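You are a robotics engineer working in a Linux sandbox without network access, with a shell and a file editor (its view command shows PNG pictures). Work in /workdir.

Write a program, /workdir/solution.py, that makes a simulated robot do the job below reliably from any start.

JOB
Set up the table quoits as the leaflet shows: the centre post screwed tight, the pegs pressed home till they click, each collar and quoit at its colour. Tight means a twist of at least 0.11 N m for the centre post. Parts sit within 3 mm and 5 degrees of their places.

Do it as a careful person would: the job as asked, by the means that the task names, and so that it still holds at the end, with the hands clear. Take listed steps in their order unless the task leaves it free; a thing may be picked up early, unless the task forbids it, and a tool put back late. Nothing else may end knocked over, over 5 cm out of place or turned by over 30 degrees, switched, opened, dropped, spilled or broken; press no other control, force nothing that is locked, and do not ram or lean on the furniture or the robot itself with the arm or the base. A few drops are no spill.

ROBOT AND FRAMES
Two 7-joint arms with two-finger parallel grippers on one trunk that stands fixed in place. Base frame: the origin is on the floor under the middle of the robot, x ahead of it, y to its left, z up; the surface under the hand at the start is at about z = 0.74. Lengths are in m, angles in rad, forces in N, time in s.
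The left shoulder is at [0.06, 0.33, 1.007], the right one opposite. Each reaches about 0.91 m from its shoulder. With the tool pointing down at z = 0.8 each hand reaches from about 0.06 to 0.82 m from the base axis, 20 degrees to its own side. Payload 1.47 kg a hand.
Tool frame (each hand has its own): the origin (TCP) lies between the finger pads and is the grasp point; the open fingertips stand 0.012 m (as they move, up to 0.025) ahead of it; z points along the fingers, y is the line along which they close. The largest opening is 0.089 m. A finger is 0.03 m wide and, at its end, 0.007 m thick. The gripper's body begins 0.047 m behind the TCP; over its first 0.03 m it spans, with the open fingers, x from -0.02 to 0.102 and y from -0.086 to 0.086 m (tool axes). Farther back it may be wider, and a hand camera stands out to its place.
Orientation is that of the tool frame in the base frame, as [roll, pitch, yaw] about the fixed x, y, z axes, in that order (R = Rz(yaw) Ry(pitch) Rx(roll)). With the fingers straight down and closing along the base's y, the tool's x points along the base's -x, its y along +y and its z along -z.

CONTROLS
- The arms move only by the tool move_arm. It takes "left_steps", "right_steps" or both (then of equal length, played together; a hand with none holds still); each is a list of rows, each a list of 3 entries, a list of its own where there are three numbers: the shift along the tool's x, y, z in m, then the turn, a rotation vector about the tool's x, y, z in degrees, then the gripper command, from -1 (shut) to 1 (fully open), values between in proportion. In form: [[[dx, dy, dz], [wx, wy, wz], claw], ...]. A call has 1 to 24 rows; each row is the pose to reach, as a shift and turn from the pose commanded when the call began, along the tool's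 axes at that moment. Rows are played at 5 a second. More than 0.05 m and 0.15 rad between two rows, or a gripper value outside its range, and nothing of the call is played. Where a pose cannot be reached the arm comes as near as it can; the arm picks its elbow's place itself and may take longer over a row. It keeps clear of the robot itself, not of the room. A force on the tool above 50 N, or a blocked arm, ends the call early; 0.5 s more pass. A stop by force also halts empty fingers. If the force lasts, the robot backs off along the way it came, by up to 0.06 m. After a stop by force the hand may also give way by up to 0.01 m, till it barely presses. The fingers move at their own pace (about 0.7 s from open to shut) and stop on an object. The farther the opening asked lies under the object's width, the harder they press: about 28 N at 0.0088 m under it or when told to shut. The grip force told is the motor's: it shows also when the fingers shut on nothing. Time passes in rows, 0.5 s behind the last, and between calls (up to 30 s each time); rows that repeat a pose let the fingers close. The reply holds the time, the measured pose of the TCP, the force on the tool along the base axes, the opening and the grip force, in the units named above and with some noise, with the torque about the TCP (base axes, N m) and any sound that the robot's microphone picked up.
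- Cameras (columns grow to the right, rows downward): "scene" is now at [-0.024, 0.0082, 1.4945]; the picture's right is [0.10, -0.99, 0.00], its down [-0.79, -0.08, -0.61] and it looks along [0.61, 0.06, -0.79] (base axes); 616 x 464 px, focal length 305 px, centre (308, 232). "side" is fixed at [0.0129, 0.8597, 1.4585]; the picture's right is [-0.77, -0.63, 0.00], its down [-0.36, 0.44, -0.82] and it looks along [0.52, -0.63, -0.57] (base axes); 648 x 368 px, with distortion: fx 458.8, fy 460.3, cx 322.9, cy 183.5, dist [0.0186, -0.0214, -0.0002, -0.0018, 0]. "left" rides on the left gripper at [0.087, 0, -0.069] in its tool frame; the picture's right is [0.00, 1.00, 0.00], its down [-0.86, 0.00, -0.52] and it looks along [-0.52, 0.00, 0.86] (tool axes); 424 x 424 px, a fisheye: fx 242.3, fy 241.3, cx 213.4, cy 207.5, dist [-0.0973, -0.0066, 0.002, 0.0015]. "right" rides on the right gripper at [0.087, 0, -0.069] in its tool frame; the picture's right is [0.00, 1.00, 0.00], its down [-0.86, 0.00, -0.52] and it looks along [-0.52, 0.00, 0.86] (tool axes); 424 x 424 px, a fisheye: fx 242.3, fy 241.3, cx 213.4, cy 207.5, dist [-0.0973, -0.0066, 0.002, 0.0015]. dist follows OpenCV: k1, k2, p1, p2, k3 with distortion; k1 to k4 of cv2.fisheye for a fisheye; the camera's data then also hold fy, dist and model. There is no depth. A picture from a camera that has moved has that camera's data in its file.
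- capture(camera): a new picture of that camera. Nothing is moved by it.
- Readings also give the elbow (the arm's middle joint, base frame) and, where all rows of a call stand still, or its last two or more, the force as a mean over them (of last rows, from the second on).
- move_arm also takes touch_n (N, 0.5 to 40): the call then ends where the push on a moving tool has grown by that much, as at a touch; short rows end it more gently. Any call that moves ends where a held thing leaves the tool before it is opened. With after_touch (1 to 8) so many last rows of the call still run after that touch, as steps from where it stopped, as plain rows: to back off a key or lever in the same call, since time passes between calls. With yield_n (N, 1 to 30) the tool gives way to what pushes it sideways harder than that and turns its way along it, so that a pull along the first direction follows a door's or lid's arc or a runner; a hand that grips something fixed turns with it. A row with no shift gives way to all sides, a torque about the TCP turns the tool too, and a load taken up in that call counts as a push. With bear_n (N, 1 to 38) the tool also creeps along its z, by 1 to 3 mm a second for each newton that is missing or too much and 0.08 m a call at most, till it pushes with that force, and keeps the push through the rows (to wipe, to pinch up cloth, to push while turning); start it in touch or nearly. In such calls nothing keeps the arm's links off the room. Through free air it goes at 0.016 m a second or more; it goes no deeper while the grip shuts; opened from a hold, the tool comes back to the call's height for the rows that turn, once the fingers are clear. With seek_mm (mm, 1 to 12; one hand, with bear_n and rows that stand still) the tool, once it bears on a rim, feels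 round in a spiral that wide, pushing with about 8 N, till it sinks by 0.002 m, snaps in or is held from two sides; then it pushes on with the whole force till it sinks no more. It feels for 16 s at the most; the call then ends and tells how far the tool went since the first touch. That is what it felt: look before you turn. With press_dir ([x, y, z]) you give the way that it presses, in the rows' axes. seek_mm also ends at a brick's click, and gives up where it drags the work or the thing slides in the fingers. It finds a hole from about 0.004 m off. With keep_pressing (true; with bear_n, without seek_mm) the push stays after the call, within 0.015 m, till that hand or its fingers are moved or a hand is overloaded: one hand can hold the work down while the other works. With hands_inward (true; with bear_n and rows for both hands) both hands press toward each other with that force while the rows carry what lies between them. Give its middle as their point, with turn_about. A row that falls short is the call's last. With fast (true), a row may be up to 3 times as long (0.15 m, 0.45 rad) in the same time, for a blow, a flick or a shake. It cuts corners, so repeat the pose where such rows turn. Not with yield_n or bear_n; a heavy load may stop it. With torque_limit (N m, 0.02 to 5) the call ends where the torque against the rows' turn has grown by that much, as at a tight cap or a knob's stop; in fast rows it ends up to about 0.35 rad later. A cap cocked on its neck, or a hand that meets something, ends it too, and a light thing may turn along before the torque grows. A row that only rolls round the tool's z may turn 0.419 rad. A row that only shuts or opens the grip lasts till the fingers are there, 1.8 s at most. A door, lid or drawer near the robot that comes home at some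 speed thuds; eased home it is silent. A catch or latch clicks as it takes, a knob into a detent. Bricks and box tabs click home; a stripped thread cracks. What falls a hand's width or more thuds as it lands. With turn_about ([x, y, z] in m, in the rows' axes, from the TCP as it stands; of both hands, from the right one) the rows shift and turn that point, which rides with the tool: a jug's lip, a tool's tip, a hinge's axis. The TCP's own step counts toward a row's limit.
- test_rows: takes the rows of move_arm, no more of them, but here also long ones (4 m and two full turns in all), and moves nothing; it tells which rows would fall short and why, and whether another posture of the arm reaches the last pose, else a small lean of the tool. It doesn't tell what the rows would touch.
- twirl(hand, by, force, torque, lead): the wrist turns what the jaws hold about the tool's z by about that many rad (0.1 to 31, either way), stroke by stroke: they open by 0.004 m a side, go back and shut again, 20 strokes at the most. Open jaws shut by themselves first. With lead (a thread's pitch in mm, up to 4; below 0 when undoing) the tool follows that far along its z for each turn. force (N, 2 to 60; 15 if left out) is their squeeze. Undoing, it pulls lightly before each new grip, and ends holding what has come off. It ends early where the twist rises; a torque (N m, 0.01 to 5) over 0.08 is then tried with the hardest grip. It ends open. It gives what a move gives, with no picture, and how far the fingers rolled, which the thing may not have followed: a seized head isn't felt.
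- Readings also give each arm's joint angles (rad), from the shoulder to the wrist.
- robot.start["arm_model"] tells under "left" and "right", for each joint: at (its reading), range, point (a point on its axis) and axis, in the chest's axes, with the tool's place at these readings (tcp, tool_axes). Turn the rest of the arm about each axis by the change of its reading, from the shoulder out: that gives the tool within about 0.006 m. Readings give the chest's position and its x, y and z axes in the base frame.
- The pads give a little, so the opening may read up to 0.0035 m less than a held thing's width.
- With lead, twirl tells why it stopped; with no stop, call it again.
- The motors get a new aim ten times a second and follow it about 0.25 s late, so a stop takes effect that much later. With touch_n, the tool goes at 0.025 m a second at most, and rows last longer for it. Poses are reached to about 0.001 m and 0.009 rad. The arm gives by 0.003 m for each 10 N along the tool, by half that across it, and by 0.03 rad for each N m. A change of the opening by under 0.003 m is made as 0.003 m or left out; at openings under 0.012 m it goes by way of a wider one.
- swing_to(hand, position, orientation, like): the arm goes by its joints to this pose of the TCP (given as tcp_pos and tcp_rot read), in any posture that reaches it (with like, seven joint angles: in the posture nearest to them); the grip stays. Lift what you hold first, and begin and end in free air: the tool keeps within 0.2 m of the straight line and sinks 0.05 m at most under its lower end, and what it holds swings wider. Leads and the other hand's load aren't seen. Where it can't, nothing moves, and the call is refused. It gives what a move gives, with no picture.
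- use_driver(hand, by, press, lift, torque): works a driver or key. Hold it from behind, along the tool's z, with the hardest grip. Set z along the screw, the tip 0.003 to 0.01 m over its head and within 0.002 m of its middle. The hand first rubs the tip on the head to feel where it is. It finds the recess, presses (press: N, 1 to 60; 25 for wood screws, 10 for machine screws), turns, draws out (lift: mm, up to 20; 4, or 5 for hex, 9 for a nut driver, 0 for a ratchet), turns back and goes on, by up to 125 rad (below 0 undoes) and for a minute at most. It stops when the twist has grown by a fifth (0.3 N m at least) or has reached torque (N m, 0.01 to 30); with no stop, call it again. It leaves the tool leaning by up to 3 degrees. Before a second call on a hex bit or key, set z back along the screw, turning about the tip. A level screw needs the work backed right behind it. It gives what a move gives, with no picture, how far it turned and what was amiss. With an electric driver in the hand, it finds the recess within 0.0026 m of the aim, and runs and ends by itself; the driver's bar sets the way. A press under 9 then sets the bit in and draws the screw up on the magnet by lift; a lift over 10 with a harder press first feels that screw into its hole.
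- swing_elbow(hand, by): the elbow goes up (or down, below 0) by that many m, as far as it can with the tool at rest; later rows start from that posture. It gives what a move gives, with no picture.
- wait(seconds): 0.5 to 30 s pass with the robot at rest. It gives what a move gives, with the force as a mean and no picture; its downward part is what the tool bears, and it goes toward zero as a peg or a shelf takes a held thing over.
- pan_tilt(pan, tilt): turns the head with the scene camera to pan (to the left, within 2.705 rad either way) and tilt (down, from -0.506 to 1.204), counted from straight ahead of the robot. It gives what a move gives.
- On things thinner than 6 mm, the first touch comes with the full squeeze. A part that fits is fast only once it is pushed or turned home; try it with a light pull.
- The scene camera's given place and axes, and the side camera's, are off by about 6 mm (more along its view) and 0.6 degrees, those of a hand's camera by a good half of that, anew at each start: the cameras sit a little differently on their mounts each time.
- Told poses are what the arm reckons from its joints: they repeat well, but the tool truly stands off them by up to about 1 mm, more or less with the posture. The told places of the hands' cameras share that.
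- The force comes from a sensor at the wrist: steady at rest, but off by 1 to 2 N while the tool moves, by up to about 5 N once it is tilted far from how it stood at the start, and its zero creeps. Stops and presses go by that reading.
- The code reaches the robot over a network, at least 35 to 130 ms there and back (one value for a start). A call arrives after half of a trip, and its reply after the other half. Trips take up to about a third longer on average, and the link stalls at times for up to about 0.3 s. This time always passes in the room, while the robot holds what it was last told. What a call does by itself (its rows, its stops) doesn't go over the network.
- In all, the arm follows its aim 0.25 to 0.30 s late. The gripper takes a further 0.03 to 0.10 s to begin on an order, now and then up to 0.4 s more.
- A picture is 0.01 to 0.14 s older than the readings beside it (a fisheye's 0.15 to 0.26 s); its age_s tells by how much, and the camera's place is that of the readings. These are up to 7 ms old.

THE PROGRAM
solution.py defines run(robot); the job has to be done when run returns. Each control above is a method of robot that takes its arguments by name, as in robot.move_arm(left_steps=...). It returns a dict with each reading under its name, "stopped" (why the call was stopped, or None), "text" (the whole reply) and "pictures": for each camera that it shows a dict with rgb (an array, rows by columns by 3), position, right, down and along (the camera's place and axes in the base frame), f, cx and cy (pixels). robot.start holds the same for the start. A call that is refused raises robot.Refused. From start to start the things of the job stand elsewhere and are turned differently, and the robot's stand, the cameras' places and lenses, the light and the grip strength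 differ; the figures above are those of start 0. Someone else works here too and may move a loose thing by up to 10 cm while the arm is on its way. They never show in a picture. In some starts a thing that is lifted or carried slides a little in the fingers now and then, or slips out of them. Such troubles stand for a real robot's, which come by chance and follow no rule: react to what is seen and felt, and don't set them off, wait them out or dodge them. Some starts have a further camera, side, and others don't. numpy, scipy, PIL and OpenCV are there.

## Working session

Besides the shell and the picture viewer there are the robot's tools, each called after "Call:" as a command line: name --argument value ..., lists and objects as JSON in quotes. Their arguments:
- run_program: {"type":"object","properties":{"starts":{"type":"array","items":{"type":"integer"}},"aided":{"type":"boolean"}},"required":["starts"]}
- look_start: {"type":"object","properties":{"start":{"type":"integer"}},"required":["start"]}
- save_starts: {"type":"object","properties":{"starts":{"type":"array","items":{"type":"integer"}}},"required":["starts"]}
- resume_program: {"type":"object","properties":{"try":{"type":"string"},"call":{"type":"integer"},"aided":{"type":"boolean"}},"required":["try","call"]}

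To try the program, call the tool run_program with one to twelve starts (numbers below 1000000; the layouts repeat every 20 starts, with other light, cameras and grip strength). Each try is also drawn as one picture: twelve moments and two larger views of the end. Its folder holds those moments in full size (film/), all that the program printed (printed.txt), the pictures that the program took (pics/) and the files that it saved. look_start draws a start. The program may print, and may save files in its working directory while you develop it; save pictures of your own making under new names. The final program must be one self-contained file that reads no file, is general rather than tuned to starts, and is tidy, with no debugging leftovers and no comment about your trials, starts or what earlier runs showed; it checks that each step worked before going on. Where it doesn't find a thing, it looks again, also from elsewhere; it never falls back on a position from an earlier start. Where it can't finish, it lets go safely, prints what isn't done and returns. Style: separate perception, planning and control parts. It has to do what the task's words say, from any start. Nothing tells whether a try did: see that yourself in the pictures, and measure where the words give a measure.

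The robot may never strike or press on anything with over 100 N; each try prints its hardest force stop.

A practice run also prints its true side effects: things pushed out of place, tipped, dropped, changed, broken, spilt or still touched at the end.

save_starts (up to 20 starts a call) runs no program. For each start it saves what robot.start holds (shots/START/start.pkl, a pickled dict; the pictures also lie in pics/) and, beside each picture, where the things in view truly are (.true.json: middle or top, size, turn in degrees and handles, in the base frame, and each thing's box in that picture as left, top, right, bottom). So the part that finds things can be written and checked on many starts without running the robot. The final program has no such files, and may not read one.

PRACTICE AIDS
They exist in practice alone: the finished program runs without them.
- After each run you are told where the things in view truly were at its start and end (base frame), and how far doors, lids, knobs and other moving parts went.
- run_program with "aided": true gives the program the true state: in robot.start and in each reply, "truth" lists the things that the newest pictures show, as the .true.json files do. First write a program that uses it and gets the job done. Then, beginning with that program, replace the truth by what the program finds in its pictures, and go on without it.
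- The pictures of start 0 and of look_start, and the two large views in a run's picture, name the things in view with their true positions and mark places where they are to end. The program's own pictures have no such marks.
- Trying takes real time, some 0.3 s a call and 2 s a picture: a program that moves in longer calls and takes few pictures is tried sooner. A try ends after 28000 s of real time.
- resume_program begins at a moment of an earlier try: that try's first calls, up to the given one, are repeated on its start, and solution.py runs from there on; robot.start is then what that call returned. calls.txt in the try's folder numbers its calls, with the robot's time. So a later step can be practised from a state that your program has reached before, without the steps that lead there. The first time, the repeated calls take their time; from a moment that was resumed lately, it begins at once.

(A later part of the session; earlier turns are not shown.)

Call:
run_program --starts '[101,102,103,104,105]'

```text
start 101: the program ran to its end; ended at 986 s after 561 calls; force stops 0; side effects: none; picture: runs/029_start101/film.png
truly, at the start (base frame, m): lower cross bar middle [0.655, 0.0, 0.757], turned -90.0 degrees; upper cross bar middle [0.737, 0.463, 0.756], turned -92.0 degrees; red collar middle [0.605, 0.264, 0.754], turned -90.0 degrees; red quoit middle [0.729, -0.421, 0.753], turned -8.0 degrees; blue collar middle [0.659, 0.507, 0.746], turned -65.0 degrees; blue quoit middle [0.493, -0.274, 0.753], turned -95.0 degrees; yellow collar middle [0.582, 0.208, 0.754], turned -113.0 degrees; yellow quoit middle [0.623, -0.363, 0.753], turned -82.0 degrees; green collar middle [0.604, 0.318, 0.754], turned -90.0 degrees; green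 quoit middle [0.51, -0.364, 0.753], turned -139.0 degrees; white collar middle [0.627, 0.372, 0.754], turned 28.0 degrees; white quoit middle [0.603, -0.254, 0.753], turned 96.0 degrees; centre post middle [0.69, 0.213, 0.79], turned -90.0 degrees; peg middle [0.688, 0.418, 0.788], turned -90.0 degrees; peg middle [0.689, 0.368, 0.788], turned -90.0 degrees; peg middle [0.689, 0.318, 0.788], turned -90.0 degrees
truly, at the end (base frame, m): lower cross bar middle [0.653, 0.001, 0.757], turned -91.0 degrees; upper cross bar middle [0.653, 0.0, 0.75], turned -1.0 degrees; red collar middle [0.654, 0.091, 0.767], turned -100.0 degrees; red quoit middle [0.653, 0.091, 0.766], turned 2.0 degrees; blue collar middle [0.651, -0.089, 0.767], turned -53.0 degrees; blue quoit middle [0.651, -0.089, 0.766], turned -89.0 degrees; yellow collar middle [0.563, 0.001, 0.766], turned -145.0 degrees; yellow quoit middle [0.563, 0.002, 0.765], turned -52.0 degrees; green collar middle [0.743, 0.0, 0.766], turned -62.0 degrees; green quoit middle [0.742, -0.001, 0.765], turned 170.0 degrees; white collar middle [0.653, 0.001, 0.766], turned -3.0 degrees; white quoit middle [0.652, 0.0, 0.766], turned -4.0 degrees; centre post middle [0.653, 0.001, 0.802], turned -129.0 degrees; peg middle [0.654, 0.091, 0.785], turned -120.0 degrees; peg middle [0.563, 0.001, 0.785], turned -129.0 degrees; peg middle [0.743, -0.001, 0.785], turned -169.0 degrees
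Setback while trying to put in the peg for red: the fingers shut to 0.0000 m on the peg for red.
The table quoits are set up.

start 102: the program ran to its end; ended at 1020 s after 449 calls; force stops 0; side effects: none; picture: runs/029_start102/film.png
truly, at the start (base frame, m): lower cross bar middle [0.655, 0.15, 0.757], turned -90.0 degrees; upper cross bar middle [0.512, 0.483, 0.758], turned -100.0 degrees; red collar middle [0.586, 0.415, 0.754], turned -100.0 degrees; red quoit middle [0.631, -0.277, 0.753], turned 76.0 degrees; blue collar middle [0.571, 0.684, 0.746], turned 123.0 degrees; blue quoit middle [0.557, -0.085, 0.753], turned -29.0 degrees; yellow collar middle [0.576, 0.361, 0.754], turned -100.0 degrees; yellow quoit middle [0.655, -0.186, 0.753], turned -22.0 degrees; green collar middle [0.595, 0.468, 0.754], turned -100.0 degrees; green quoit middle [0.531, -0.204, 0.753], turned -52.0 degrees; white collar middle [0.605, 0.521, 0.754], turned -100.0 degrees; white quoit middle [0.694, -0.067, 0.753], turned 128.0 degrees; centre post middle [0.66, 0.349, 0.79], turned -100.0 degrees; peg middle [0.697, 0.551, 0.788], turned -100.0 degrees; peg middle [0.688, 0.502, 0.788], turned -100.0 degrees; peg middle [0.679, 0.453, 0.788], turned -100.0 degrees
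truly, at the end (base frame, m): lower cross bar middle [0.652, 0.153, 0.757], turned -91.0 degrees; upper cross bar middle [0.652, 0.153, 0.75], turned -1.0 degrees; red collar middle [0.585, 0.415, 0.754], turned -100.0 degrees; red quoit middle [0.631, -0.277, 0.753], turned 76.0 degrees; blue collar middle [0.571, 0.684, 0.746], turned 123.0 degrees; blue quoit middle [0.557, -0.085, 0.753], turned -29.0 degrees; yellow collar middle [0.576, 0.362, 0.754], turned -100.0 degrees; yellow quoit middle [0.655, -0.186, 0.753], turned -22.0 degrees; green collar middle [0.595, 0.468, 0.754], turned -100.0 degrees; green quoit middle [0.531, -0.204, 0.753], turned -52.0 degrees; white collar middle [0.605, 0.521, 0.754], turned -100.0 degrees; white quoit middle [0.694, -0.067, 0.753], turned 128.0 degrees; centre post middle [0.652, 0.153, 0.802], turned -140.0 degrees; peg middle [0.682, 0.437, 0.77], turned 175.0 degrees; peg middle [0.561, 0.155, 0.786], turned -161.0 degrees; peg middle [0.741, 0.152, 0.785], turned -151.0 degrees
Setback while trying to put in the peg for red: the peg for red left the fingers.
Setback while trying to put in the peg for red: no hand can take the peg for red.
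Setback while trying to put in the peg for red: the peg for red is not where it was.
Setback while trying to put in the peg for red: the peg for red is not in sight.
Setback while trying to put in the peg for red: the fingers shut to 0.0000 m on the peg for red.
Setback while trying to put in the peg for red: the peg for red is not where it was.
Setback while trying to put in the peg for red: the peg for red is not in sight.
Stopped: 7 attempts to put in the peg for red have failed.
Not done: put in the peg for red; press home the peg for red; put on the blue collar; put on the green collar; put on the yellow collar; put on the red collar; put on the white collar; put on the blue quoit; put on the green quoit; put on the yellow quoit; put on the red quoit; put on the white quoit.

start 103: the program ran to its end; ended at 910 s after 519 calls; force stops 0; side effects: none; picture: runs/029_start103/film.png
truly, at the start (base frame, m): lower cross bar middle [0.655, 0.1, 0.757], turned -90.0 degrees; upper cross bar middle [0.53, 0.407, 0.758], turned -88.0 degrees; red collar middle [0.586, 0.361, 0.754], turned 30.0 degrees; red quoit middle [0.618, -0.367, 0.753], turned -52.0 degrees; blue collar middle [0.601, 0.592, 0.746], turned -9.0 degrees; blue quoit middle [0.475, -0.174, 0.753], turned -74.0 degrees; yellow collar middle [0.645, 0.298, 0.754], turned -61.0 degrees; yellow quoit middle [0.632, -0.228, 0.753], turned 54.0 degrees; green collar middle [0.615, 0.41, 0.754], turned -88.0 degrees; green quoit middle [0.535, -0.253, 0.753], turned -81.0 degrees; white collar middle [0.641, 0.46, 0.754], turned -121.0 degrees; white quoit middle [0.586, -0.145, 0.753], turned 8.0 degrees; centre post middle [0.704, 0.308, 0.79], turned -88.0 degrees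; peg middle [0.697, 0.512, 0.788], turned -88.0 degrees; peg middle [0.699, 0.463, 0.788], turned -88.0 degrees; peg middle [0.7, 0.413, 0.788], turned -88.0 degrees
truly, at the end (base frame, m): lower cross bar middle [0.649, 0.104, 0.757], turned -90.0 degrees; upper cross bar middle [0.649, 0.103, 0.75], turned 0.0 degrees; red collar middle [0.65, 0.194, 0.767], turned 13.0 degrees; red quoit middle [0.649, 0.194, 0.766], turned 87.0 degrees; blue collar middle [0.649, 0.014, 0.767], turned -69.0 degrees; blue quoit middle [0.65, 0.013, 0.766], turned -55.0 degrees; yellow collar middle [0.559, 0.104, 0.766], turned -87.0 degrees; yellow quoit middle [0.561, 0.104, 0.765], turned 83.0 degrees; green collar middle [0.739, 0.104, 0.766], turned 164.0 degrees; green quoit middle [0.739, 0.103, 0.765], turned -51.0 degrees; white collar middle [0.65, 0.104, 0.766], turned -151.0 degrees; white quoit middle [0.647, 0.104, 0.766], turned -81.0 degrees; centre post middle [0.649, 0.104, 0.802], turned -127.0 degrees; peg middle [0.649, 0.194, 0.785], turned -118.0 degrees; peg middle [0.56, 0.104, 0.785], turned -158.0 degrees; peg middle [0.739, 0.104, 0.785], turned -167.0 degrees
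Setback while trying to put on the blue collar: the blue collar is not where it was.
The table quoits are set up.

start 104: the program ran to its end; ended at 948 s after 535 calls; force stops 0; side effects: none; picture: runs/029_start104/film.png
truly, at the start (base frame, m): lower cross bar middle [0.605, 0.05, 0.757], turned -90.0 degrees; upper cross bar middle [0.437, 0.391, 0.756], turned -105.0 degrees; red collar middle [0.577, 0.307, 0.754], turned -97.0 degrees; red quoit middle [0.587, -0.358, 0.753], turned -46.0 degrees; blue collar middle [0.636, 0.573, 0.746], turned 79.0 degrees; blue quoit middle [0.515, -0.18, 0.753], turned -89.0 degrees; yellow collar middle [0.571, 0.254, 0.754], turned -97.0 degrees; yellow quoit middle [0.606, -0.264, 0.753], turned -89.0 degrees; green collar middle [0.583, 0.361, 0.754], turned -97.0 degrees; green quoit middle [0.43, -0.205, 0.751], turned 40.0 degrees; white collar middle [0.59, 0.415, 0.754], turned -97.0 degrees; white quoit middle [0.605, -0.179, 0.753], turned -89.0 degrees; centre post middle [0.655, 0.247, 0.79], turned -97.0 degrees; peg middle [0.68, 0.45, 0.788], turned -97.0 degrees; peg middle [0.674, 0.401, 0.788], turned -97.0 degrees; peg middle [0.668, 0.351, 0.788], turned -97.0 degrees
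truly, at the end (base frame, m): lower cross bar middle [0.604, 0.057, 0.757], turned -91.0 degrees; upper cross bar middle [0.603, 0.056, 0.75], turned -1.0 degrees; red collar middle [0.606, 0.147, 0.767], turned -119.0 degrees; red quoit middle [0.607, 0.147, 0.766], turned -88.0 degrees; blue collar middle [0.602, -0.034, 0.767], turned 37.0 degrees; blue quoit middle [0.603, -0.033, 0.766], turned -69.0 degrees; yellow collar middle [0.513, 0.058, 0.766], turned -66.0 degrees; yellow quoit middle [0.514, 0.058, 0.765], turned -91.0 degrees; green collar middle [0.694, 0.054, 0.766], turned 70.0 degrees; green quoit middle [0.694, 0.055, 0.765], turned 77.0 degrees; white collar middle [0.604, 0.057, 0.766], turned -146.0 degrees; white quoit middle [0.604, 0.056, 0.766], turned -91.0 degrees; centre post middle [0.604, 0.057, 0.802], turned -135.0 degrees; peg middle [0.606, 0.147, 0.785], turned -128.0 degrees; peg middle [0.514, 0.058, 0.785], turned -167.0 degrees; peg middle [0.693, 0.055, 0.785], turned 152.0 degrees
Setback while trying to put on the white collar: the white collar is not where it was.
The table quoits are set up.

start 105: the program ran to its end; ended at 949 s after 520 calls; force stops 0; side effects: none; picture: runs/029_start105/film.png
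truly, at the start (base frame, m): lower cross bar middle [0.655, 0.1, 0.757], turned -90.0 degrees; upper cross bar middle [0.471, 0.402, 0.756], turned -93.0 degrees; red collar middle [0.651, 0.36, 0.754], turned -126.0 degrees; red quoit middle [0.671, -0.302, 0.753], turned -8.0 degrees; blue collar middle [0.592, 0.542, 0.754], turned -73.0 degrees; blue quoit middle [0.529, -0.139, 0.753], turned 105.0 degrees; yellow collar middle [0.637, 0.286, 0.754], turned 86.0 degrees; yellow quoit middle [0.649, -0.217, 0.753], turned -92.0 degrees; green collar middle [0.614, 0.415, 0.754], turned -90.0 degrees; green quoit middle [0.5, -0.248, 0.753], turned -40.0 degrees; white collar middle [0.614, 0.469, 0.754], turned -90.0 degrees; white quoit middle [0.677, -0.132, 0.753], turned 117.0 degrees; centre post middle [0.699, 0.309, 0.79], turned -90.0 degrees; peg middle [0.699, 0.514, 0.788], turned -90.0 degrees; peg middle [0.699, 0.464, 0.788], turned -90.0 degrees; peg middle [0.699, 0.414, 0.788], turned -90.0 degrees
truly, at the end (base frame, m): lower cross bar middle [0.656, 0.095, 0.757], turned -89.0 degrees; upper cross bar middle [0.656, 0.096, 0.75], turned 1.0 degrees; red collar middle [0.655, 0.185, 0.767], turned -135.0 degrees; red quoit middle [0.654, 0.186, 0.766], turned 112.0 degrees; blue collar middle [0.657, 0.005, 0.767], turned -123.0 degrees; blue quoit middle [0.658, 0.006, 0.766], turned 116.0 degrees; yellow collar middle [0.566, 0.094, 0.766], turned 56.0 degrees; yellow quoit middle [0.567, 0.094, 0.765], turned -62.0 degrees; green collar middle [0.746, 0.096, 0.766], turned 141.0 degrees; green quoit middle [0.746, 0.097, 0.765], turned -40.0 degrees; white collar middle [0.657, 0.095, 0.766], turned -125.0 degrees; white quoit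 middle [0.656, 0.096, 0.766], turned 117.0 degrees; centre post middle [0.656, 0.095, 0.802], turned -128.0 degrees; peg middle [0.655, 0.185, 0.785], turned -121.0 degrees; peg middle [0.566, 0.094, 0.785], turned -160.0 degrees; peg middle [0.746, 0.097, 0.785], turned 171.0 degrees
Setback while trying to put on the blue quoit: the blue quoit is not where it was.
The table quoits are set up.
```

```bash
cd /workdir; ls runs/029_start102; ls runs/029_start102/pics | wc -l; wc -l runs/029_start102/calls.txt; sed -n 1,3p runs/029_start102/calls.txt | cut -c1-200; cat debug.py; cat replay.py
```

```text
calls.txt
film
film.png
pics
printed.txt
solution.py
262
449 runs/029_start102/calls.txt
1 5.4 s move_arm
2 7.5 s move_arm
3 9.1 s swing_to


# ---- dev wrapper (not in the final file) ----
import pickle as _pickle, time as _time, traceback as _tb
np.set_printoptions(precision=4, suppress=True, linewidth=220)
_LOG = []; _TR = []; _STATE = {}
def _ps(T): return 'None' if T is None else '%s y%.1f l%.1f' % (T[:3, 3], np.degrees(yaw_of(T)), np.degrees(lean_of(T)))
def tr(*a):
    _TR.append('%d t%.0f ' % (len(_LOG), _STATE.get('t', 0)) + ' '.join(str(x) for x in a))
    if _STATE.get('echo'): print(_TR[-1])
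def _true(name, pose):
    T = _STATE.get('truth') or []
    key = {'lower bar': 'lower cross', 'upper bar': 'upper cross'}.get(name, 'peg' if name.startswith('peg') else name)
    c = [t for t in T if key in t['name']]
    if not c or pose is None: return ''
    t = min(c, key=lambda t: np.linalg.norm(np.array(t['centre']) - pose[:3, 3]))
    e = (pose[:3, 3] - t['centre']) * 1000 + (0, 0, 7 * (name == 'lower bar'))
    if np.linalg.norm(e) > 30: return '| -'
    return '| err %s y%s T%s' % (np.round(e, 1), t['yaw'], t['tilt'])
def _slide(r):
    T = r['truth']['things'] if isinstance(r['truth'], dict) else r['truth']
    for h, arm in _STATE['job'].arms.items():
        if arm.part is None: _STATE.pop('in' + h, None); continue
        P = frame(r[h + '_tcp_pos']); P[:3, :3] = Rotation.from_euler('xyz', r[h + '_tcp_rot']).as_matrix()
        key = {'upper bar': 'upper cross'}.get(arm.part.name, 'peg' if arm.part.shape is PEG else arm.part.name)
        c = [t for t in T if key in t['name'] and np.linalg.norm(np.array(t['centre']) - (P @ inverse(arm.on_part))[:3, 3]) < 0.025]
        if not c: continue
        t = min(c, key=lambda t: np.linalg.norm(np.array(t['centre']) - P[:3, 3]))
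        e = (apply(inverse(P), t['centre']) - inverse(arm.on_part)[:3, 3]) * 1000
        now = np.r_[e, t['tilt'] - np.degrees(lean_of(P @ inverse(arm.on_part)))]
        if 'in' + h not in _STATE or abs(now - _STATE['in' + h]).max() > 1.6:
            tr('  INHAND' if 'in' + h not in _STATE else '  SLIDE', arm.part.name, np.round(now, 1), 'F', r[h + '_force']); _STATE['in' + h] = now
class _Rec:
    def __init__(s, robot): s._r = robot; s.start = robot.start; s.Refused = robot.Refused
    def __getattr__(s, name):
        def f(**k):
            try: r = getattr(s._r, name)(**k)
            except s.Refused as e:
                _LOG.append((name, k, str(e))); raise
            q = dict(r); q['pictures'] = {c: {a: b for a, b in p.items() if a != 'rgb'} for c, p in r.get('pictures', {}).items()}
            _LOG.append((name, k, q))
            if 't' in r: _STATE['t'] = r['t']
            if name == 'capture' and 'truth' in r:
                new = r['truth']['things'] if isinstance(r['truth'], dict) else r['truth']
                _STATE['truth'] = new + [t for t in _STATE.get('truth', []) if not any(u['name'] == t['name'] and (t['name'] != 'peg' or np.linalg.norm(np.subtract(u['centre'], t['centre'])) < 0.01) for u in new)][:24]
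            ex = [l[:110] for l in r['text'].split('\n') if not l.startswith(('t:', 'left_', 'right_', 'chest', 'head', 'left joints', 'right joints', 'taken'))]
            if name == 'move_arm' and 'truth' in r and 'job' in _STATE: _slide(r)
            if name == 'swing_to': tr('     . swing', k['hand'], r[k['hand'] + '_joint angles'], ex or '')
            if name == 'wait': tr('     . wait', r['left_force'], r['left_torque'], r['right_force'], ex or '')
            if name == 'move_arm':
                h = 'left' if 'left_steps' in k else 'right'
                opts = {a: b for a, b in k.items() if not a.endswith('steps') and a != 'press_dir'}
                F = np.array(r[h + '_force'])
                if ex or opts or np.linalg.norm(F) > 2.5 or len(k[h + '_steps']) in (1, 3):
                    tr('     .', h[0], opts or '', r[h + '_tcp_pos'], 'F', r[h + '_force'], 'Tz', r[h + '_torque'][2], 'w', r[h + '_gripper_width'], ex or '')
            return r
        return f
def _wrap(owner, name, after=None, before=None):
    f = getattr(owner, name) if owner else globals()[name]
    def g(*a, **k):
        if before: before(*a, **k)
        t = _time.process_time(); r = f(*a, **k)
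        _STATE['dt'] = _time.process_time() - t
        if after: after(r, *a, **k)
        return r
    setattr(owner, name, g) if owner else globals().__setitem__(name, g)
_Fit0 = Fit.__init__
def _fit(self, *a, **k):
    _Fit0(self, *a, **k); _STATE['fit'] = self; _STATE['fits'] = _STATE.get('fits', [])[-3:] + [self]
Fit.__init__ = _fit
def _m(): f = _STATE['fit']; return 'm%.2f/%d' % (f.match, f.expected)
_wrap(Scene, 'track_cross', lambda r, s, *a, **k: tr('  cross', r, _ps(s.cross.pose), _m(), _true('lower bar', s.cross.pose)))
_wrap(Scene, 'track', lambda r, s, p, v: tr('  track', p.name, r, _ps(p.pose), _m(), len(p.views), _true(p.name, p.pose)))
_wrap(Scene, 'find_parts', lambda r, s, plan: [tr('  found', p.name, _ps(p.pose), _true(p.name, p.pose)) for p in s.loose()] + [tr('  dt %.1f' % _STATE['dt'])])
_wrap(Scene, 'read_surroundings', lambda r, s, plan: tr('  leaflet', s.leaflet[:, :3].min(0, initial=9), s.leaflet[:, :3].max(0, initial=-9), 'trays %.3f' % (s.trays.sum() * Plan.cell ** 2)))
_wrap(Scene, 'check_seat', lambda r, s, p, v, *a: (_STATE['was'] or p.seated) and tr('  seated', p.name, p.seated, len(v), np.round((_STATE['fit'].pose - s.target(p))[:3, 3] * 1000, 1), 'l%.1f' % np.degrees(lean_of(_STATE['fit'].pose)), _m(), _true(p.name, _STATE['fit'].pose)), lambda s, p, *a: _STATE.update(was=p.seated))
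_wrap(None, 'calibrate', lambda r, v, *a: tr('  calib', len(v), np.round(r[0][:3, 3] * 1000, 1), np.round(Rotation.from_matrix(r[0][:3, :3]).as_rotvec() * 1000, 1), _ps(r[1]), '%.2f' % r[2], _true('lower bar', r[1])))
_wrap(None, 'transfer', lambda g, s, p, *a, **k: tr('  transfer', p.name, g and (g.hand, np.round(coordinates(p.pose @ g.on_part, 0), 3), round(g.opening, 3), round(g.cost, 2)), 'dt %.1f' % _STATE['dt']))
def _d(arm, f):
    d = inverse(arm.pose) @ f.pose @ arm.on_part
    c = (inverse(arm.pose) @ f.pose)[:3, 3] - inverse(arm.on_part)[:3, 3]
    return '%s r%.1f m%.2f/%d' % (np.round(c * 1000, 1), np.degrees(Rotation.from_matrix(d[:3, :3]).as_rotvec()[1]), f.match, f.expected)
def _held(r, s, arm, v):
    fits = _STATE['fits']; d = (arm.held_pose - _STATE['hp'])[:3, 3] * 1000
    tr('  held' if abs(d).max() < 1e-3 else '  ADOPTED', arm.part.name, np.round(d, 1), ' '.join('%.2f' % f.match for f in fits), '/%d' % fits[0].expected, 'true', np.round(_STATE.get('in' + arm.hand, []), 1), 'at', np.round(arm.coordinates, 2))
_wrap(Handler, 'check_grip', _held, lambda s, arm, v: _STATE.update(hp=arm.held_pose, fits=[]))
for _n in ('fetch', 'put_down', 'survey', 'relay', 'screw_post', 'press', 'tighten', 'press_home', 'inspect', 'look_for_cross'):
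    _wrap(Job, _n, None, (lambda n: lambda s, *a, **k: tr(n.upper(), *[x.name for x in a if isinstance(x, Part)]))(_n))
_S0 = Setback.__init__
def _sb(self, *a): _S0(self, *a); tr('SETBACK', *a)
Setback.__init__ = _sb
_J0 = Job.__init__
def _j(self, r): _J0(self, r); _STATE['job'] = self
Job.__init__ = _j
ATTEMPTS = 7
DROPS = 0.0
_go0 = Handler._go
def _go_drop(self, arm, pose):
    if DROPS and arm.part is not None and not hasattr(arm.part, 'dropped') and distance(arm.pose, pose) > 0.12:
        arm.part.dropped = True
        rng = np.random.default_rng(int(abs(arm.pose[0, 3]) * 1e4))
        if rng.random() > DROPS: return _go0(self, arm, pose)
        way = route(arm.hand, arm.coordinates, pose, arm.opening, self.scene.spheres(arm.part), arm.load)
        arm.follow(way[:2])
        count = int(max(np.linalg.norm((way[2] - way[1])[:3]) / 0.025, np.linalg.norm((way[2] - way[1])[3:]) / 0.125)) + 1
        n = int(rng.integers(0, min(count, 18)))
        poses = [from_coordinates(way[1] + (way[2] - way[1]) * (i + 1) / count) for i in range(min(n + 4, count))]
        rows = arm._rows(poses)
        steps = [[[float(v) for v in a], [float(v) for v in np.degrees(b)], -1.0 if i < n else float((arm.opening + 0.006) * 2 / FULL_OPENING - 1)] for i, (a, b) in enumerate(rows)]
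        self.link.call('move_arm', **{arm.hand + '_steps': steps}); arm.aim = arm.pose
        lost = arm.part; arm.forget_part(); lost.pose = None; arm.set_opening(0.0)
        tr('DROPPED', lost.name, poses[min(n + 1, len(poses) - 1)][:3, 3])
        raise Setback('test drop of the ' + lost.name)
    _go0(self, arm, pose)
Handler._go = _go_drop
for _n in ('get_bearings', 'work'):
    def _g(self, _f=getattr(Job, _n)):
        try: return _f(self)
        except Setback: raise
        except Exception: print(_tb.format_exc()[-600:]); raise
    setattr(Job, _n, _g)
_run = run
def run(robot):
    try: _run(_Rec(robot))
    except Exception: print(_tb.format_exc()[-500:])
    finally:
        print('calls', len(_LOG), 't', _STATE.get('t'), 'cpu %.0f' % _time.process_time())
        open('trace.txt', 'w').write('\n'.join(_TR) + '\n')
        _pickle.dump(({k: v for k, v in robot.start.items() if k != 'pictures'}, _LOG), open('log.pkl', 'wb'))
"""replay.py RUN [upto]: run the current code against a run's recorded replies."""
import sys, pickle, glob, numpy as np
from PIL import Image
import dbg
from dbg import *
class Done(BaseException): pass
def folder(n): return glob.glob('/workdir/runs/'+(n.replace('_','_start').rjust(0) if isinstance(n,str) and '_' in n else '%03d_*'%int(n)))[0]
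_files={}
def picture(f,i,c,p):
    if f not in _files:
        log=pickle.load(open(f+'/log.pkl','rb'))[1]
        names=sorted((n for n in glob.glob(f+'/pics/*.png') if '/000_' not in n),key=lambda n:int(n.split('/')[-1].split('_')[0]))
        calls=[k for k,e in enumerate(log,1) if e[0]=='capture']
        if len(names)!=len(calls): print('picture count differs',len(names),len(calls))
        _files[f]=dict(zip(calls,names))
    return dict(p,rgb=np.array(Image.open(_files[f][i]).convert('RGB')))
class Fake:
    class Refused(Exception): pass
    def __init__(s,n,upto=None):
        s.f=folder(n); s.start,s.log=pickle.load(open(s.f+'/log.pkl','rb')); s.i=0; s.upto=upto or len(s.log)
    def __getattr__(s,name):
        def f(**k):
            if s.i>=s.upto: raise Done()
            n,a,r=s.log[s.i]; s.i+=1
            if n!=name or set(a)!=set(k): print('DIVERGED at',s.i,n,list(a),name,list(k)); raise Done()
            if isinstance(r,str): raise s.Refused(r)
            return dict(r,pictures={c:picture(s.f,s.i,c,p) for c,p in r['pictures'].items()})
        return f
def replay(n,upto=None,echo=False):
    dbg._STATE['echo']=echo; dbg._LOG.clear()
    try: dbg._run(dbg._Rec(Fake(n,upto)))
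    except Done: pass
    return dbg._STATE['job']
def views(n,cams=None):
    """{call: (View, truth)} of a run"""
    f=folder(n); last,log=pickle.load(open(f+'/log.pkl','rb')); cams=cams or {h:Camera() for h in HANDS}; out={}
    for i,(name,k,r) in enumerate(log,1):
        if isinstance(r,str): continue
        if 'left_tcp_pos' in r: last=r
        if name=='capture' and k['camera'] in HANDS:
            h=k['camera']; T=frame(last[h+'_tcp_pos']); T[:3,:3]=Rotation.from_euler('xyz',last[h+'_tcp_rot']).as_matrix()
            v=View(picture(f,i,h,r['pictures'][h]),cams[h],T,last[h+'_gripper_width']); v.hand=h; t=r.get('truth'); v.truth=t['things'] if isinstance(t,dict) else t; out[i]=v
    return out
if __name__=='__main__': replay(sys.argv[1],int(sys.argv[2]) if len(sys.argv)>2 else None,True)
```

View /workdir/runs/029_start102/film.png

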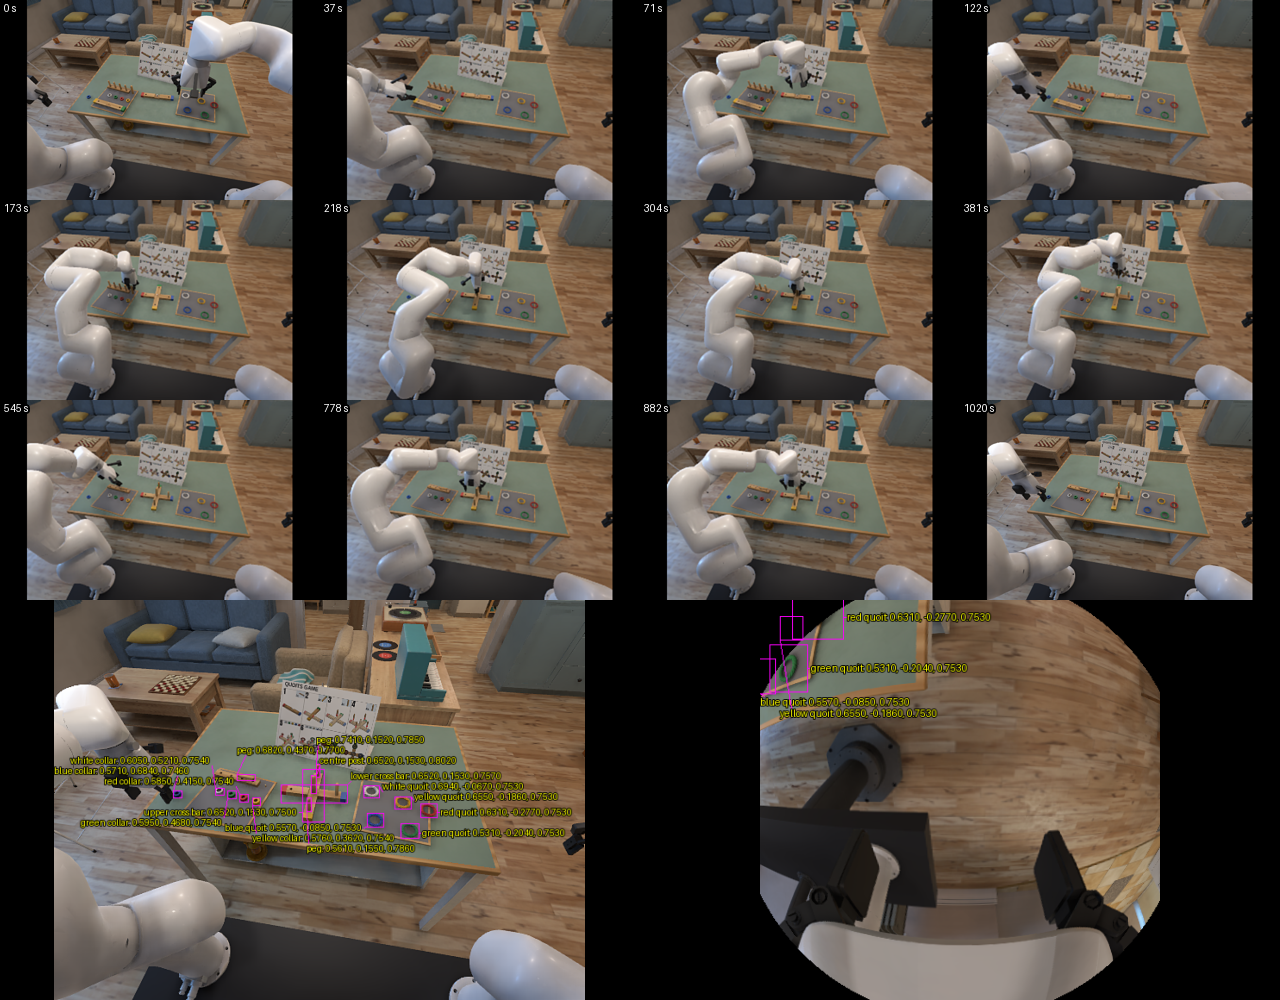

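```bash
cd /workdir; cat src/20_vision.py
```

```text
# ----------------------------------------------------------------------------
# Perception: pictures, edge fitting and search
# ----------------------------------------------------------------------------

TABLE_COLOUR = np.array([0.85, 1.0, 0.88], np.float32)
# colour: (middle hue, hue range with full score, with no score, saturation with no score, with full score)
HUES = {"wood": (30, 11, 16, 0.16, 0.32), "round wood": (40, 20, 38, 0.12, 0.24), "table": (135, 45, 70, 0.05, 0.1),
        "yellow": (48, 15, 20, 0.3, 0.5), "red": (-8, 17, 26, 0.25, 0.45),
        "green": (138, 28, 45, 0.24, 0.42), "blue": (222, 20, 35, 0.25, 0.45)}
PAINTS = ("yellow", "red", "green", "blue")


class Camera:
    """What is learnt about a hand camera: how it sits on its mount, and its colour cast."""

    def __init__(self):
        self.mount = np.eye(4)
        self.table_colour = None

    def balance(self, rgb):
        """The picture scaled so that the table top has its standard colour, and overexposed white stays white."""
        pixels = cv2.blur(rgb, (5, 5))[20:290:3, 60:364:3].reshape(-1, 3)
        pixels = pixels[pixels.mean(1) > 35]
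        chroma = pixels / pixels.sum(1, keepdims=True)
        if self.table_colour is None:
            greenness = np.where(np.ptp(chroma, axis=1) < 0.11, chroma[:, 1], 0)
            low, high = np.percentile(greenness, (78, 95))
            self.table_colour = np.median(pixels[(greenness >= low) & (greenness <= high)], axis=0)
        for _ in range(3):
            near = np.linalg.norm((chroma - self.table_colour / self.table_colour.sum()) * (1, 2, 1), axis=1) < 0.025
            if near.mean() > 0.05:
                self.table_colour = np.median(pixels[near], axis=0)
        balanced = rgb * (TABLE_COLOUR / self.table_colour)
        overexposed = ramp(np.median(rgb, axis=2, keepdims=True), 235, 250) * ramp(rgb.min(2, keepdims=True), 190, 215)
        return balanced + overexposed * (balanced.max(2, keepdims=True) - balanced)


class View:
    """A picture of a hand camera, with the hand's pose and opening at the time."""

    def __init__(self, picture, camera, tool, opening):
        self.camera, self.tool, self.opening = camera, tool, opening
        self.told = frame(picture["position"])
        axes = np.column_stack([picture["right"], picture["down"], picture["along"]])
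        self.told[:3, :3] = Rotation.from_matrix(axes).as_matrix()
        self.focal = np.array([picture["f"], picture.get("fy", picture["f"])])
        self.centre = np.array([picture["cx"], picture["cy"]])
        self.distortion = np.r_[np.asarray(picture["dist"])[::-1], 1.0]
        self.rgb = camera.balance(np.asarray(picture["rgb"], np.float32))
        self.hsv = cv2.cvtColor(cv2.GaussianBlur(self.rgb, (0, 0), 0.7), cv2.COLOR_RGB2HSV)
        self.scores = {}

    @property
    def pose(self):
        return self.told @ self.camera.mount

    def project(self, points, pose=None):
        local = apply(inverse(self.pose if pose is None else pose), points)
        radius = np.linalg.norm(local[..., :2], axis=-1, keepdims=True) + 1e-12
        angle = np.minimum(np.arctan2(radius, local[..., 2:]), 1.5)
        return self.centre + self.focal * local[..., :2] / radius * angle * np.polyval(self.distortion, angle ** 2)

    def sees(self, points, spheres=NO_SPHERES):
        """Which points are in the picture and hidden neither by the hand nor by the spheres."""
        pixels = self.project(points)
        seen = (np.linalg.norm(pixels - self.centre, axis=1) < 222) & (abs(pixels - 212) < 205).all(1)
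        eye = self.pose[:3, 3]
        origin = apply(inverse(self.tool), eye)
        rays = (points - eye) @ self.tool[:3, :3] + 1e-12
        for low, high in hand_boxes(self.opening)[:13]:
            a, b = (low - 0.0012 - origin) / rays, (high + 0.0012 - origin) / rays
            enter, leave = np.minimum(a, b).max(1), np.maximum(a, b).min(1)
            seen &= ~((enter < leave) & (enter < 1) & (leave > 0))
        if len(spheres):
            centres = spheres[:, :3] - eye
            along = unit(points - eye) @ centres.T
            hit = (centres ** 2).sum(1) - along ** 2 < (spheres[:, 3] + 0.001) ** 2
            seen &= ~(hit & (along > 0) & (along < np.linalg.norm(points - eye, axis=1)[:, None] - 0.002)).any(1)
        return seen

    def score(self, colour):
        """How much each pixel is of that colour, from 0 to about 1."""
        if colour not in self.scores:
            self.scores[colour] = self._score(colour).astype(np.float32)
        return self.scores[colour]

    def _score(self, colour):
        hue, saturation, value = np.moveaxis(self.hsv, 2, 0)
        if colour == "light":
            return np.log(value + 0.05)
        if colour == "grey":
            return ramp(saturation, 0.3, 0.18) * (1 - self.score("table"))
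        if colour == "white":
            return self.score("grey") * ramp(value, 0.8, 1.2)
        if colour == "white edge":
            return 1.7 * self.score("grey") * np.clip(np.log(value / 0.35 + 1e-6), 0, 1.5)
        middle, full, none, pale, vivid = HUES[colour]
        score = ramp(abs((hue - middle + 180) % 360 - 180), none, full) * ramp(saturation, pale, vivid)
        if colour == "table":
            score = score * ramp(saturation, 0.42, 0.3) * ramp(value, 1.4, 1.25)
        elif colour == "yellow":
            # In shade yellow takes on the hue of wood, but grows more vivid.
            score = score * ramp(hue + 40 * saturation, 61, 66)
        elif "wood" in colour:
            score = score * (1 - self.score("yellow") * ramp(saturation, 0.5, 0.62))
        return score * (ramp(value, 0.2, 0.35) if colour == "blue" else ramp(value, 0.08, 0.16))


def sample(image, pixels):
    pixels = pixels.astype(np.float32)
    return cv2.remap(image, pixels[..., 0], pixels[..., 1], cv2.INTER_LINEAR)


class Edges:
    """Where one view shows a shape's edges, sought within reach pixels of where they are expected."""

    def __init__(self, view, shape, pose, reach, spheres):
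        self.view = view
        groups = shape.edges(apply(inverse(pose), view.pose[:3, 3]))
        colours = np.concatenate([[group[0]] * len(group[1]) for group in groups])
        points, tangents, outward = (np.vstack([group[i] for group in groups]) for i in (1, 2, 3))
        seen = view.sees(apply(pose, points), spheres)
        self.expected = int(seen.sum())
        colours, points, tangents, outward = colours[seen], points[seen], tangents[seen], outward[seen]
        pixels = view.project(apply(pose, points))
        normals = unit(view.project(apply(pose, points + 1e-4 * tangents)) - pixels) @ np.array([[0, 1], [-1, 0]])
        away = view.project(apply(pose, points + 1e-4 * unit(outward))) - pixels
        normals *= np.sign((away * normals).sum(1, keepdims=True))
        offsets, found = self._search(colours, pixels, normals, reach) if self.expected else (np.zeros(0), seen[seen])
        self.points, self.normals = points[found], normals[found]
        self.targets = (pixels + offsets[:, None] * normals)[found]

    def _search(self, colours, pixels, normals, reach):
        steps = np.arange(-reach - 4, reach + 4.01, 0.5)
        lines = pixels[:, None] + steps[:, None] * normals[:, None]
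        profile = np.zeros(lines.shape[:2], np.float32)
        for colour in set(colours):
            score = self.view.score("white edge" if colour == "white" else colour)
            profile[colours == colour] = sample(score, lines[colours == colour])
        fall = cv2.filter2D(profile, -1, np.array([[1, 1, 1, 1, 0.5, 0, -0.5, -1, -1, -1, -1]]) / 4.5)
        rgb = sample(self.view.rgb, lines)
        # Gloss hides the colour of round wood, so there any sharp change counts too.
        change = cv2.filter2D(np.log(rgb + 0.1), -1, np.array([[1, 1, 1, 0, -1, -1, -1]]) / 3)
        change = np.minimum(np.linalg.norm(change, axis=2), 0.4) * (colours == "round wood")[:, None]
        strength = (0.7 * fall + 1.5 * change) * (abs(steps) <= reach)
        best = np.clip(np.argmax(strength * (1 - 0.3 * (steps / reach) ** 2), axis=1), 8, len(steps) - 9)
        rows = np.arange(len(best))
        window = rgb[rows[:, None], best[:, None] + np.arange(-5, 6)]
        # The edge of a painted part is where its colour ends, however dark its side is.
        window = window / (window.sum(2, keepdims=True) + 0.15) ** (0.7 * np.isin(colours, PAINTS))[:, None, None]
        contrast = window[:, :2].mean(1) - window[:, -2:].mean(1)
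        slope = np.maximum(((window[:, :-2] - window[:, 2:]) * contrast[:, None]).sum(2), 0) ** 3 + 1e-15
        return steps[best] + slope @ np.arange(-2, 2.01, 0.5) / slope.sum(1), strength[rows, best] > 0.21

    def errors(self, pose, camera=None):
        return ((self.view.project(apply(pose, self.points), camera) - self.targets) * self.normals).sum(1)


def solve(errors, start, spread, scale):
    """Robust least squares of pixel errors; each unknown is held to zero within its spread."""
    x, spread = np.array(start, float), np.asarray(spread, float)
    for _ in range(4):
        now = errors(x)
        jacobian = np.column_stack([(errors(x + step) - now) / 1e-6 for step in 1e-6 * np.eye(len(x))]) * spread
        weights = 1 / (1 + (now / scale) ** 2) ** 2
        normal = (jacobian.T * weights) @ jacobian + np.eye(len(x))
        x -= spread * np.linalg.solve(normal, (jacobian.T * weights) @ now + x / spread)
    return x


class Fit:
    """The pose near a guess at which a shape's edges match the views.

    spread tells how far the guess may be off along and about its own axes.
    A seventh unknown takes up the blur that makes a thing look fatter or thinner.
    match is the share of the edge points in sight that the views confirm;
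    merit is less where it took much blur, as with a thing of another thickness.
    """

    def __init__(self, shape, guess, views, spread, spheres=NO_SPHERES, reach=8):
        x = np.zeros(7)
        spread = np.r_[np.maximum(spread, 1e-6), 0.2]

        def pose(x):
            return guess @ frame(x[:3], x[3:6])

        def errors(x):
            return np.concatenate([e.errors(pose(x)) for e in edges]) + x[6]

        for width in (reach, 0.7 * reach, 0.45 * reach, 2.5, 2):
            width = max(2, round(width))
            edges = [Edges(view, shape, pose(x), width, spheres) for view in views]
            x = solve(errors, x, spread, 0.6 * width)
        self.pose, self.views = pose(x), views
        self.confirmed = int((abs(errors(x)) < 1.3).sum())
        self.expected = sum(e.expected for e in edges)
        self.match = self.confirmed / max(self.expected, 25)
        self.merit = self.match - 0.25 * abs(x[6])


def colour_share(ring, pose, views, spheres):
    """How much of the top of a ring at some pose has its colour in the views."""
    colour, _, points = ring.stencil[0]
    points = apply(pose, np.column_stack([points, np.full(len(points), ring.height / 2 - 0.002)]))
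    colour = "grey" if colour == "white" else colour
    scores = [sample(view.score(colour), view.project(points)[None])[0, view.sees(points, spheres)] for view in views]
    return sum(score.sum() for score in scores) / max(sum(len(score) for score in scores), 1)


def flat(shift, turn=0.0, height=0.0, lean=0.0):
    """The spread of a guess for a thing that lies or stands."""
    return np.array([shift, shift, height, lean, lean, turn])


def fit_held(shape, held, view):
    """The pose of a held part; it may have sunk between the pads, swung about them or been pushed aside."""
    swing = 0.01 if isinstance(shape, Stick) else 0.06
    steady = Fit(shape, held, [view], (0.0007, 0.0002, 0.0005, 0.003, 0.01, 0.003), reach=3)
    slid = Fit(shape, held, [view], (0.0007, 0.0002, 0.004, 0.003, swing, 0.003), reach=14)
    sunk = held[2, 3] - slid.pose[2, 3]
    fits = [slid] if sunk > -0.0015 and slid.match > max(0.55, steady.match + (0.02 if sunk > 0.002 else 0.15)) else []
    if steady.match < 0.2:
        aside = Fit(shape, held, [view], (0.005, 0.0002, 0.0005, 0.003, 0.01, 0.003), reach=18)
        fits += [aside] if aside.match > 0.65 else []
    return max(fits, key=lambda fit: fit.merit).pose if fits else held


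def calibrate(views, shape, guess):
    """Find how a camera sits on its mount from views of one level thing; gives the thing's pose and the match."""
    camera = views[0].camera
    start = camera.mount
    spread = np.r_[[0.003] * 3, [0.007] * 3, 0.02, 0.02, 0.1, [0.0003] * 3 * len(views)]

    def pose(x):
        return guess @ frame((x[6], x[7], 0), (0, 0, x[8]))

    def errors(x):
        mount = start @ frame(x[:3], x[3:6])
        return np.concatenate([e.errors(pose(x), shifted(e.view.told @ mount, slip))
                               for e, slip in zip(edges, x[9:].reshape(-1, 3))])

    x = np.zeros(len(spread))
    own = [Fit(shape, guess, [view], flat(0.01, 0.05, 0.004, 0.01), reach=14).pose for view in views]
    for reach, scale in ((3, 30.0), (3, 3.0), (3, 1.0)):
        edges = [Edges(view, shape, near, reach, NO_SPHERES) for view, near in zip(views, own)]
        x = solve(errors, x, spread, scale)
    match = (abs(errors(x)) < 1.2).sum() / max(sum(e.expected for e in edges), 1)
    return start @ frame(x[:3], x[3:6]), pose(x), match


class Plan:
    """The table as the views show it from straight above."""
    cell = 0.0025
    corner = np.array([0.30, -0.80])
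    size = (280, 680)

    def __init__(self, views):
        self.views = views
        self.cells = np.stack(np.indices(self.size), axis=-1) * self.cell + self.corner
        self.lookups = {}
        self.bare = self.score("table", TABLE) > 0.5
        top = self.filled(np.vstack(self.patches(self.bare, 0.03, bridge=0.02) or [self.cells.reshape(-1, 2)]))
        grey = (self.score("grey", TRAY) > 0.5) & top
        # The leaflet stands up, so in the table's plane it seems to reach far back.
        self.leaflet = next((patch for patch in self.patches(grey, 0.012) if patch[:, 0].max() > 0.95), None)
        self.field = top if self.leaflet is None else top & ~self.filled(self.leaflet, 0.003)
        self.trays = self.patches(grey & self.field, 0.02, bridge=0.06)
        self.field &= np.any([np.linalg.norm(self.cells - at[:2], axis=-1) < 0.88 for at in SHOULDER.values()], axis=0)

    @classmethod
    def index(cls, points):
        cells = np.round((np.asarray(points)[:, :2] - cls.corner) / cls.cell).astype(int)
        return tuple(np.clip(cells, 0, np.array(cls.size) - 1).T)

    def _lookup(self, z):
        if z not in self.lookups:
            points = np.dstack([self.cells, np.full(self.size, z)])
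            coarse = points[::2, ::2]
            self.lookups[z] = []
            for view in self.views:
                rays = coarse.reshape(-1, 3) - view.pose[:3, 3]
                weight = view.sees(coarse.reshape(-1, 3)) * (unit(rays)[:, 2] < -0.5) / (rays ** 2).sum(1) ** 2
                weight = weight.reshape(coarse.shape[:2]).repeat(2, 0).repeat(2, 1).astype(np.float32)
                self.lookups[z].append((view.project(points), weight))
        return self.lookups[z]

    def layers(self, colour, z):
        """For each view: the colour's score at that height, and how well the view shows each cell."""
        return [(sample(view.score(colour), pixels), weight)
                for view, (pixels, weight) in zip(self.views, self._lookup(z))]

    def score(self, colour, z):
        layers = self.layers(colour, z)
        return sum(score * weight for score, weight in layers) / (sum(weight for _, weight in layers) + 1e-6)

    def filled(self, points, margin=0.0):
        """The cells within a margin of the convex hull of some points."""
        cells = np.round((points - self.corner) / self.cell).astype(np.int32)[:, ::-1]
        mask = cv2.fillConvexPoly(np.zeros(self.size, np.uint8), cv2.convexHull(cells.copy()), 1)
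        return cv2.distanceTransform(1 - mask, cv2.DIST_L2, 3) * self.cell <= margin

    def near(self, points, margin):
        """The cells within a margin of any of some points."""
        far = np.ones(self.size, np.uint8)
        far[self.index(points)] = 0
        return cv2.distanceTransform(far, cv2.DIST_L2, 5) * self.cell <= margin

    def peaks(self, score, least, count, apart):
        score = score * self.field
        for _ in range(count):
            cell = np.unravel_index(np.argmax(score), score.shape)
            if score[cell] < least:
                return
            yield cell
            score[np.linalg.norm(self.cells - self.cells[cell], axis=-1) < apart] = -1

    def lying(self, shape, count=4, floor=TRAY, within=True, before=None):
        """Likely poses of a thing that lies flat, the best first; what an earlier plan shows too counts less."""
        z = floor + 0.009
        scores = {colour: self.score(colour, z) - (0.7 * before.score(colour, z) if before else 0)
                  for colour in {colour for colour, _, _ in shape.stencil}}
        radius = int(max(np.linalg.norm(points, axis=1).max() for _, _, points in shape.stencil) / self.cell) + 2
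        best, best_yaw = np.full(self.size, -1.0), np.zeros(self.size)
        for yaw in shape.yaws:
            kernels = {colour: np.zeros((2 * radius + 1,) * 2, np.float32) for colour in scores}
            for colour, weight, points in shape.stencil:
                cells = np.round(points @ frame(turn=yaw * UP)[:2, :2].T / self.cell).astype(int) + radius
                np.add.at(kernels[colour], tuple(cells.T), weight / len(points))
            total = sum(cv2.filter2D(scores[colour], -1, kernels[colour], borderType=cv2.BORDER_CONSTANT)
                        for colour in scores)
            best_yaw[total > best] = yaw
            best = np.maximum(best, total)
        best = cv2.GaussianBlur(best, (0, 0), 0.8) * within
        return [frame((*self.cells[cell], floor + shape.height / 2 - 0.002), best_yaw[cell] * UP)
                for cell in self.peaks(best, 0.2, count, 0.025)]

    def standing(self, within, count=10):
        """Likely places of upright sticks: wood at every height in every view, and none round the tip."""
        layers = [layer for z in (RACK + 0.02, RACK + 0.04, RACK + 0.056) for layer in self.layers("round wood", z)]
        seen = sum((weight > 0).astype(np.float32) for _, weight in layers)
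        doubt = sum((1 - score) * (weight > 0) for score, weight in layers) / np.maximum(seen, 1)
        ring = cv2.circle(np.zeros((13, 13), np.float32), (6, 6), 6, 1)
        free = np.max([cv2.filter2D((1 - score) * (weight > 0), -1, ring / ring.sum()) * score
                       for score, weight in layers[-len(self.views):]], axis=0)
        likely = cv2.GaussianBlur(np.exp(-8 * doubt) * free ** 2 * (seen >= 6), (0, 0), 1.0)
        return [self.cells[cell] for cell in self.peaks(likely * within, 0.05, count, 0.022)]

    def patches(self, mask, least_area, bridge=0.0):
        """The cells of each large patch of a mask, as points, with gaps up to bridge closed."""
        mask = cv2.morphologyEx(mask.astype(np.uint8), cv2.MORPH_OPEN, np.ones((5, 5), np.uint8))
        mask = cv2.morphologyEx(mask, cv2.MORPH_CLOSE, np.ones((int(bridge / self.cell) | 1,) * 2, np.uint8))
        count, labels, stats, _ = cv2.connectedComponentsWithStats(mask)
        order = sorted(range(1, count), key=lambda i: -stats[i, cv2.CC_STAT_AREA])
        return [self.cells[labels == i] for i in order if stats[i, cv2.CC_STAT_AREA] * self.cell ** 2 > least_area]
```

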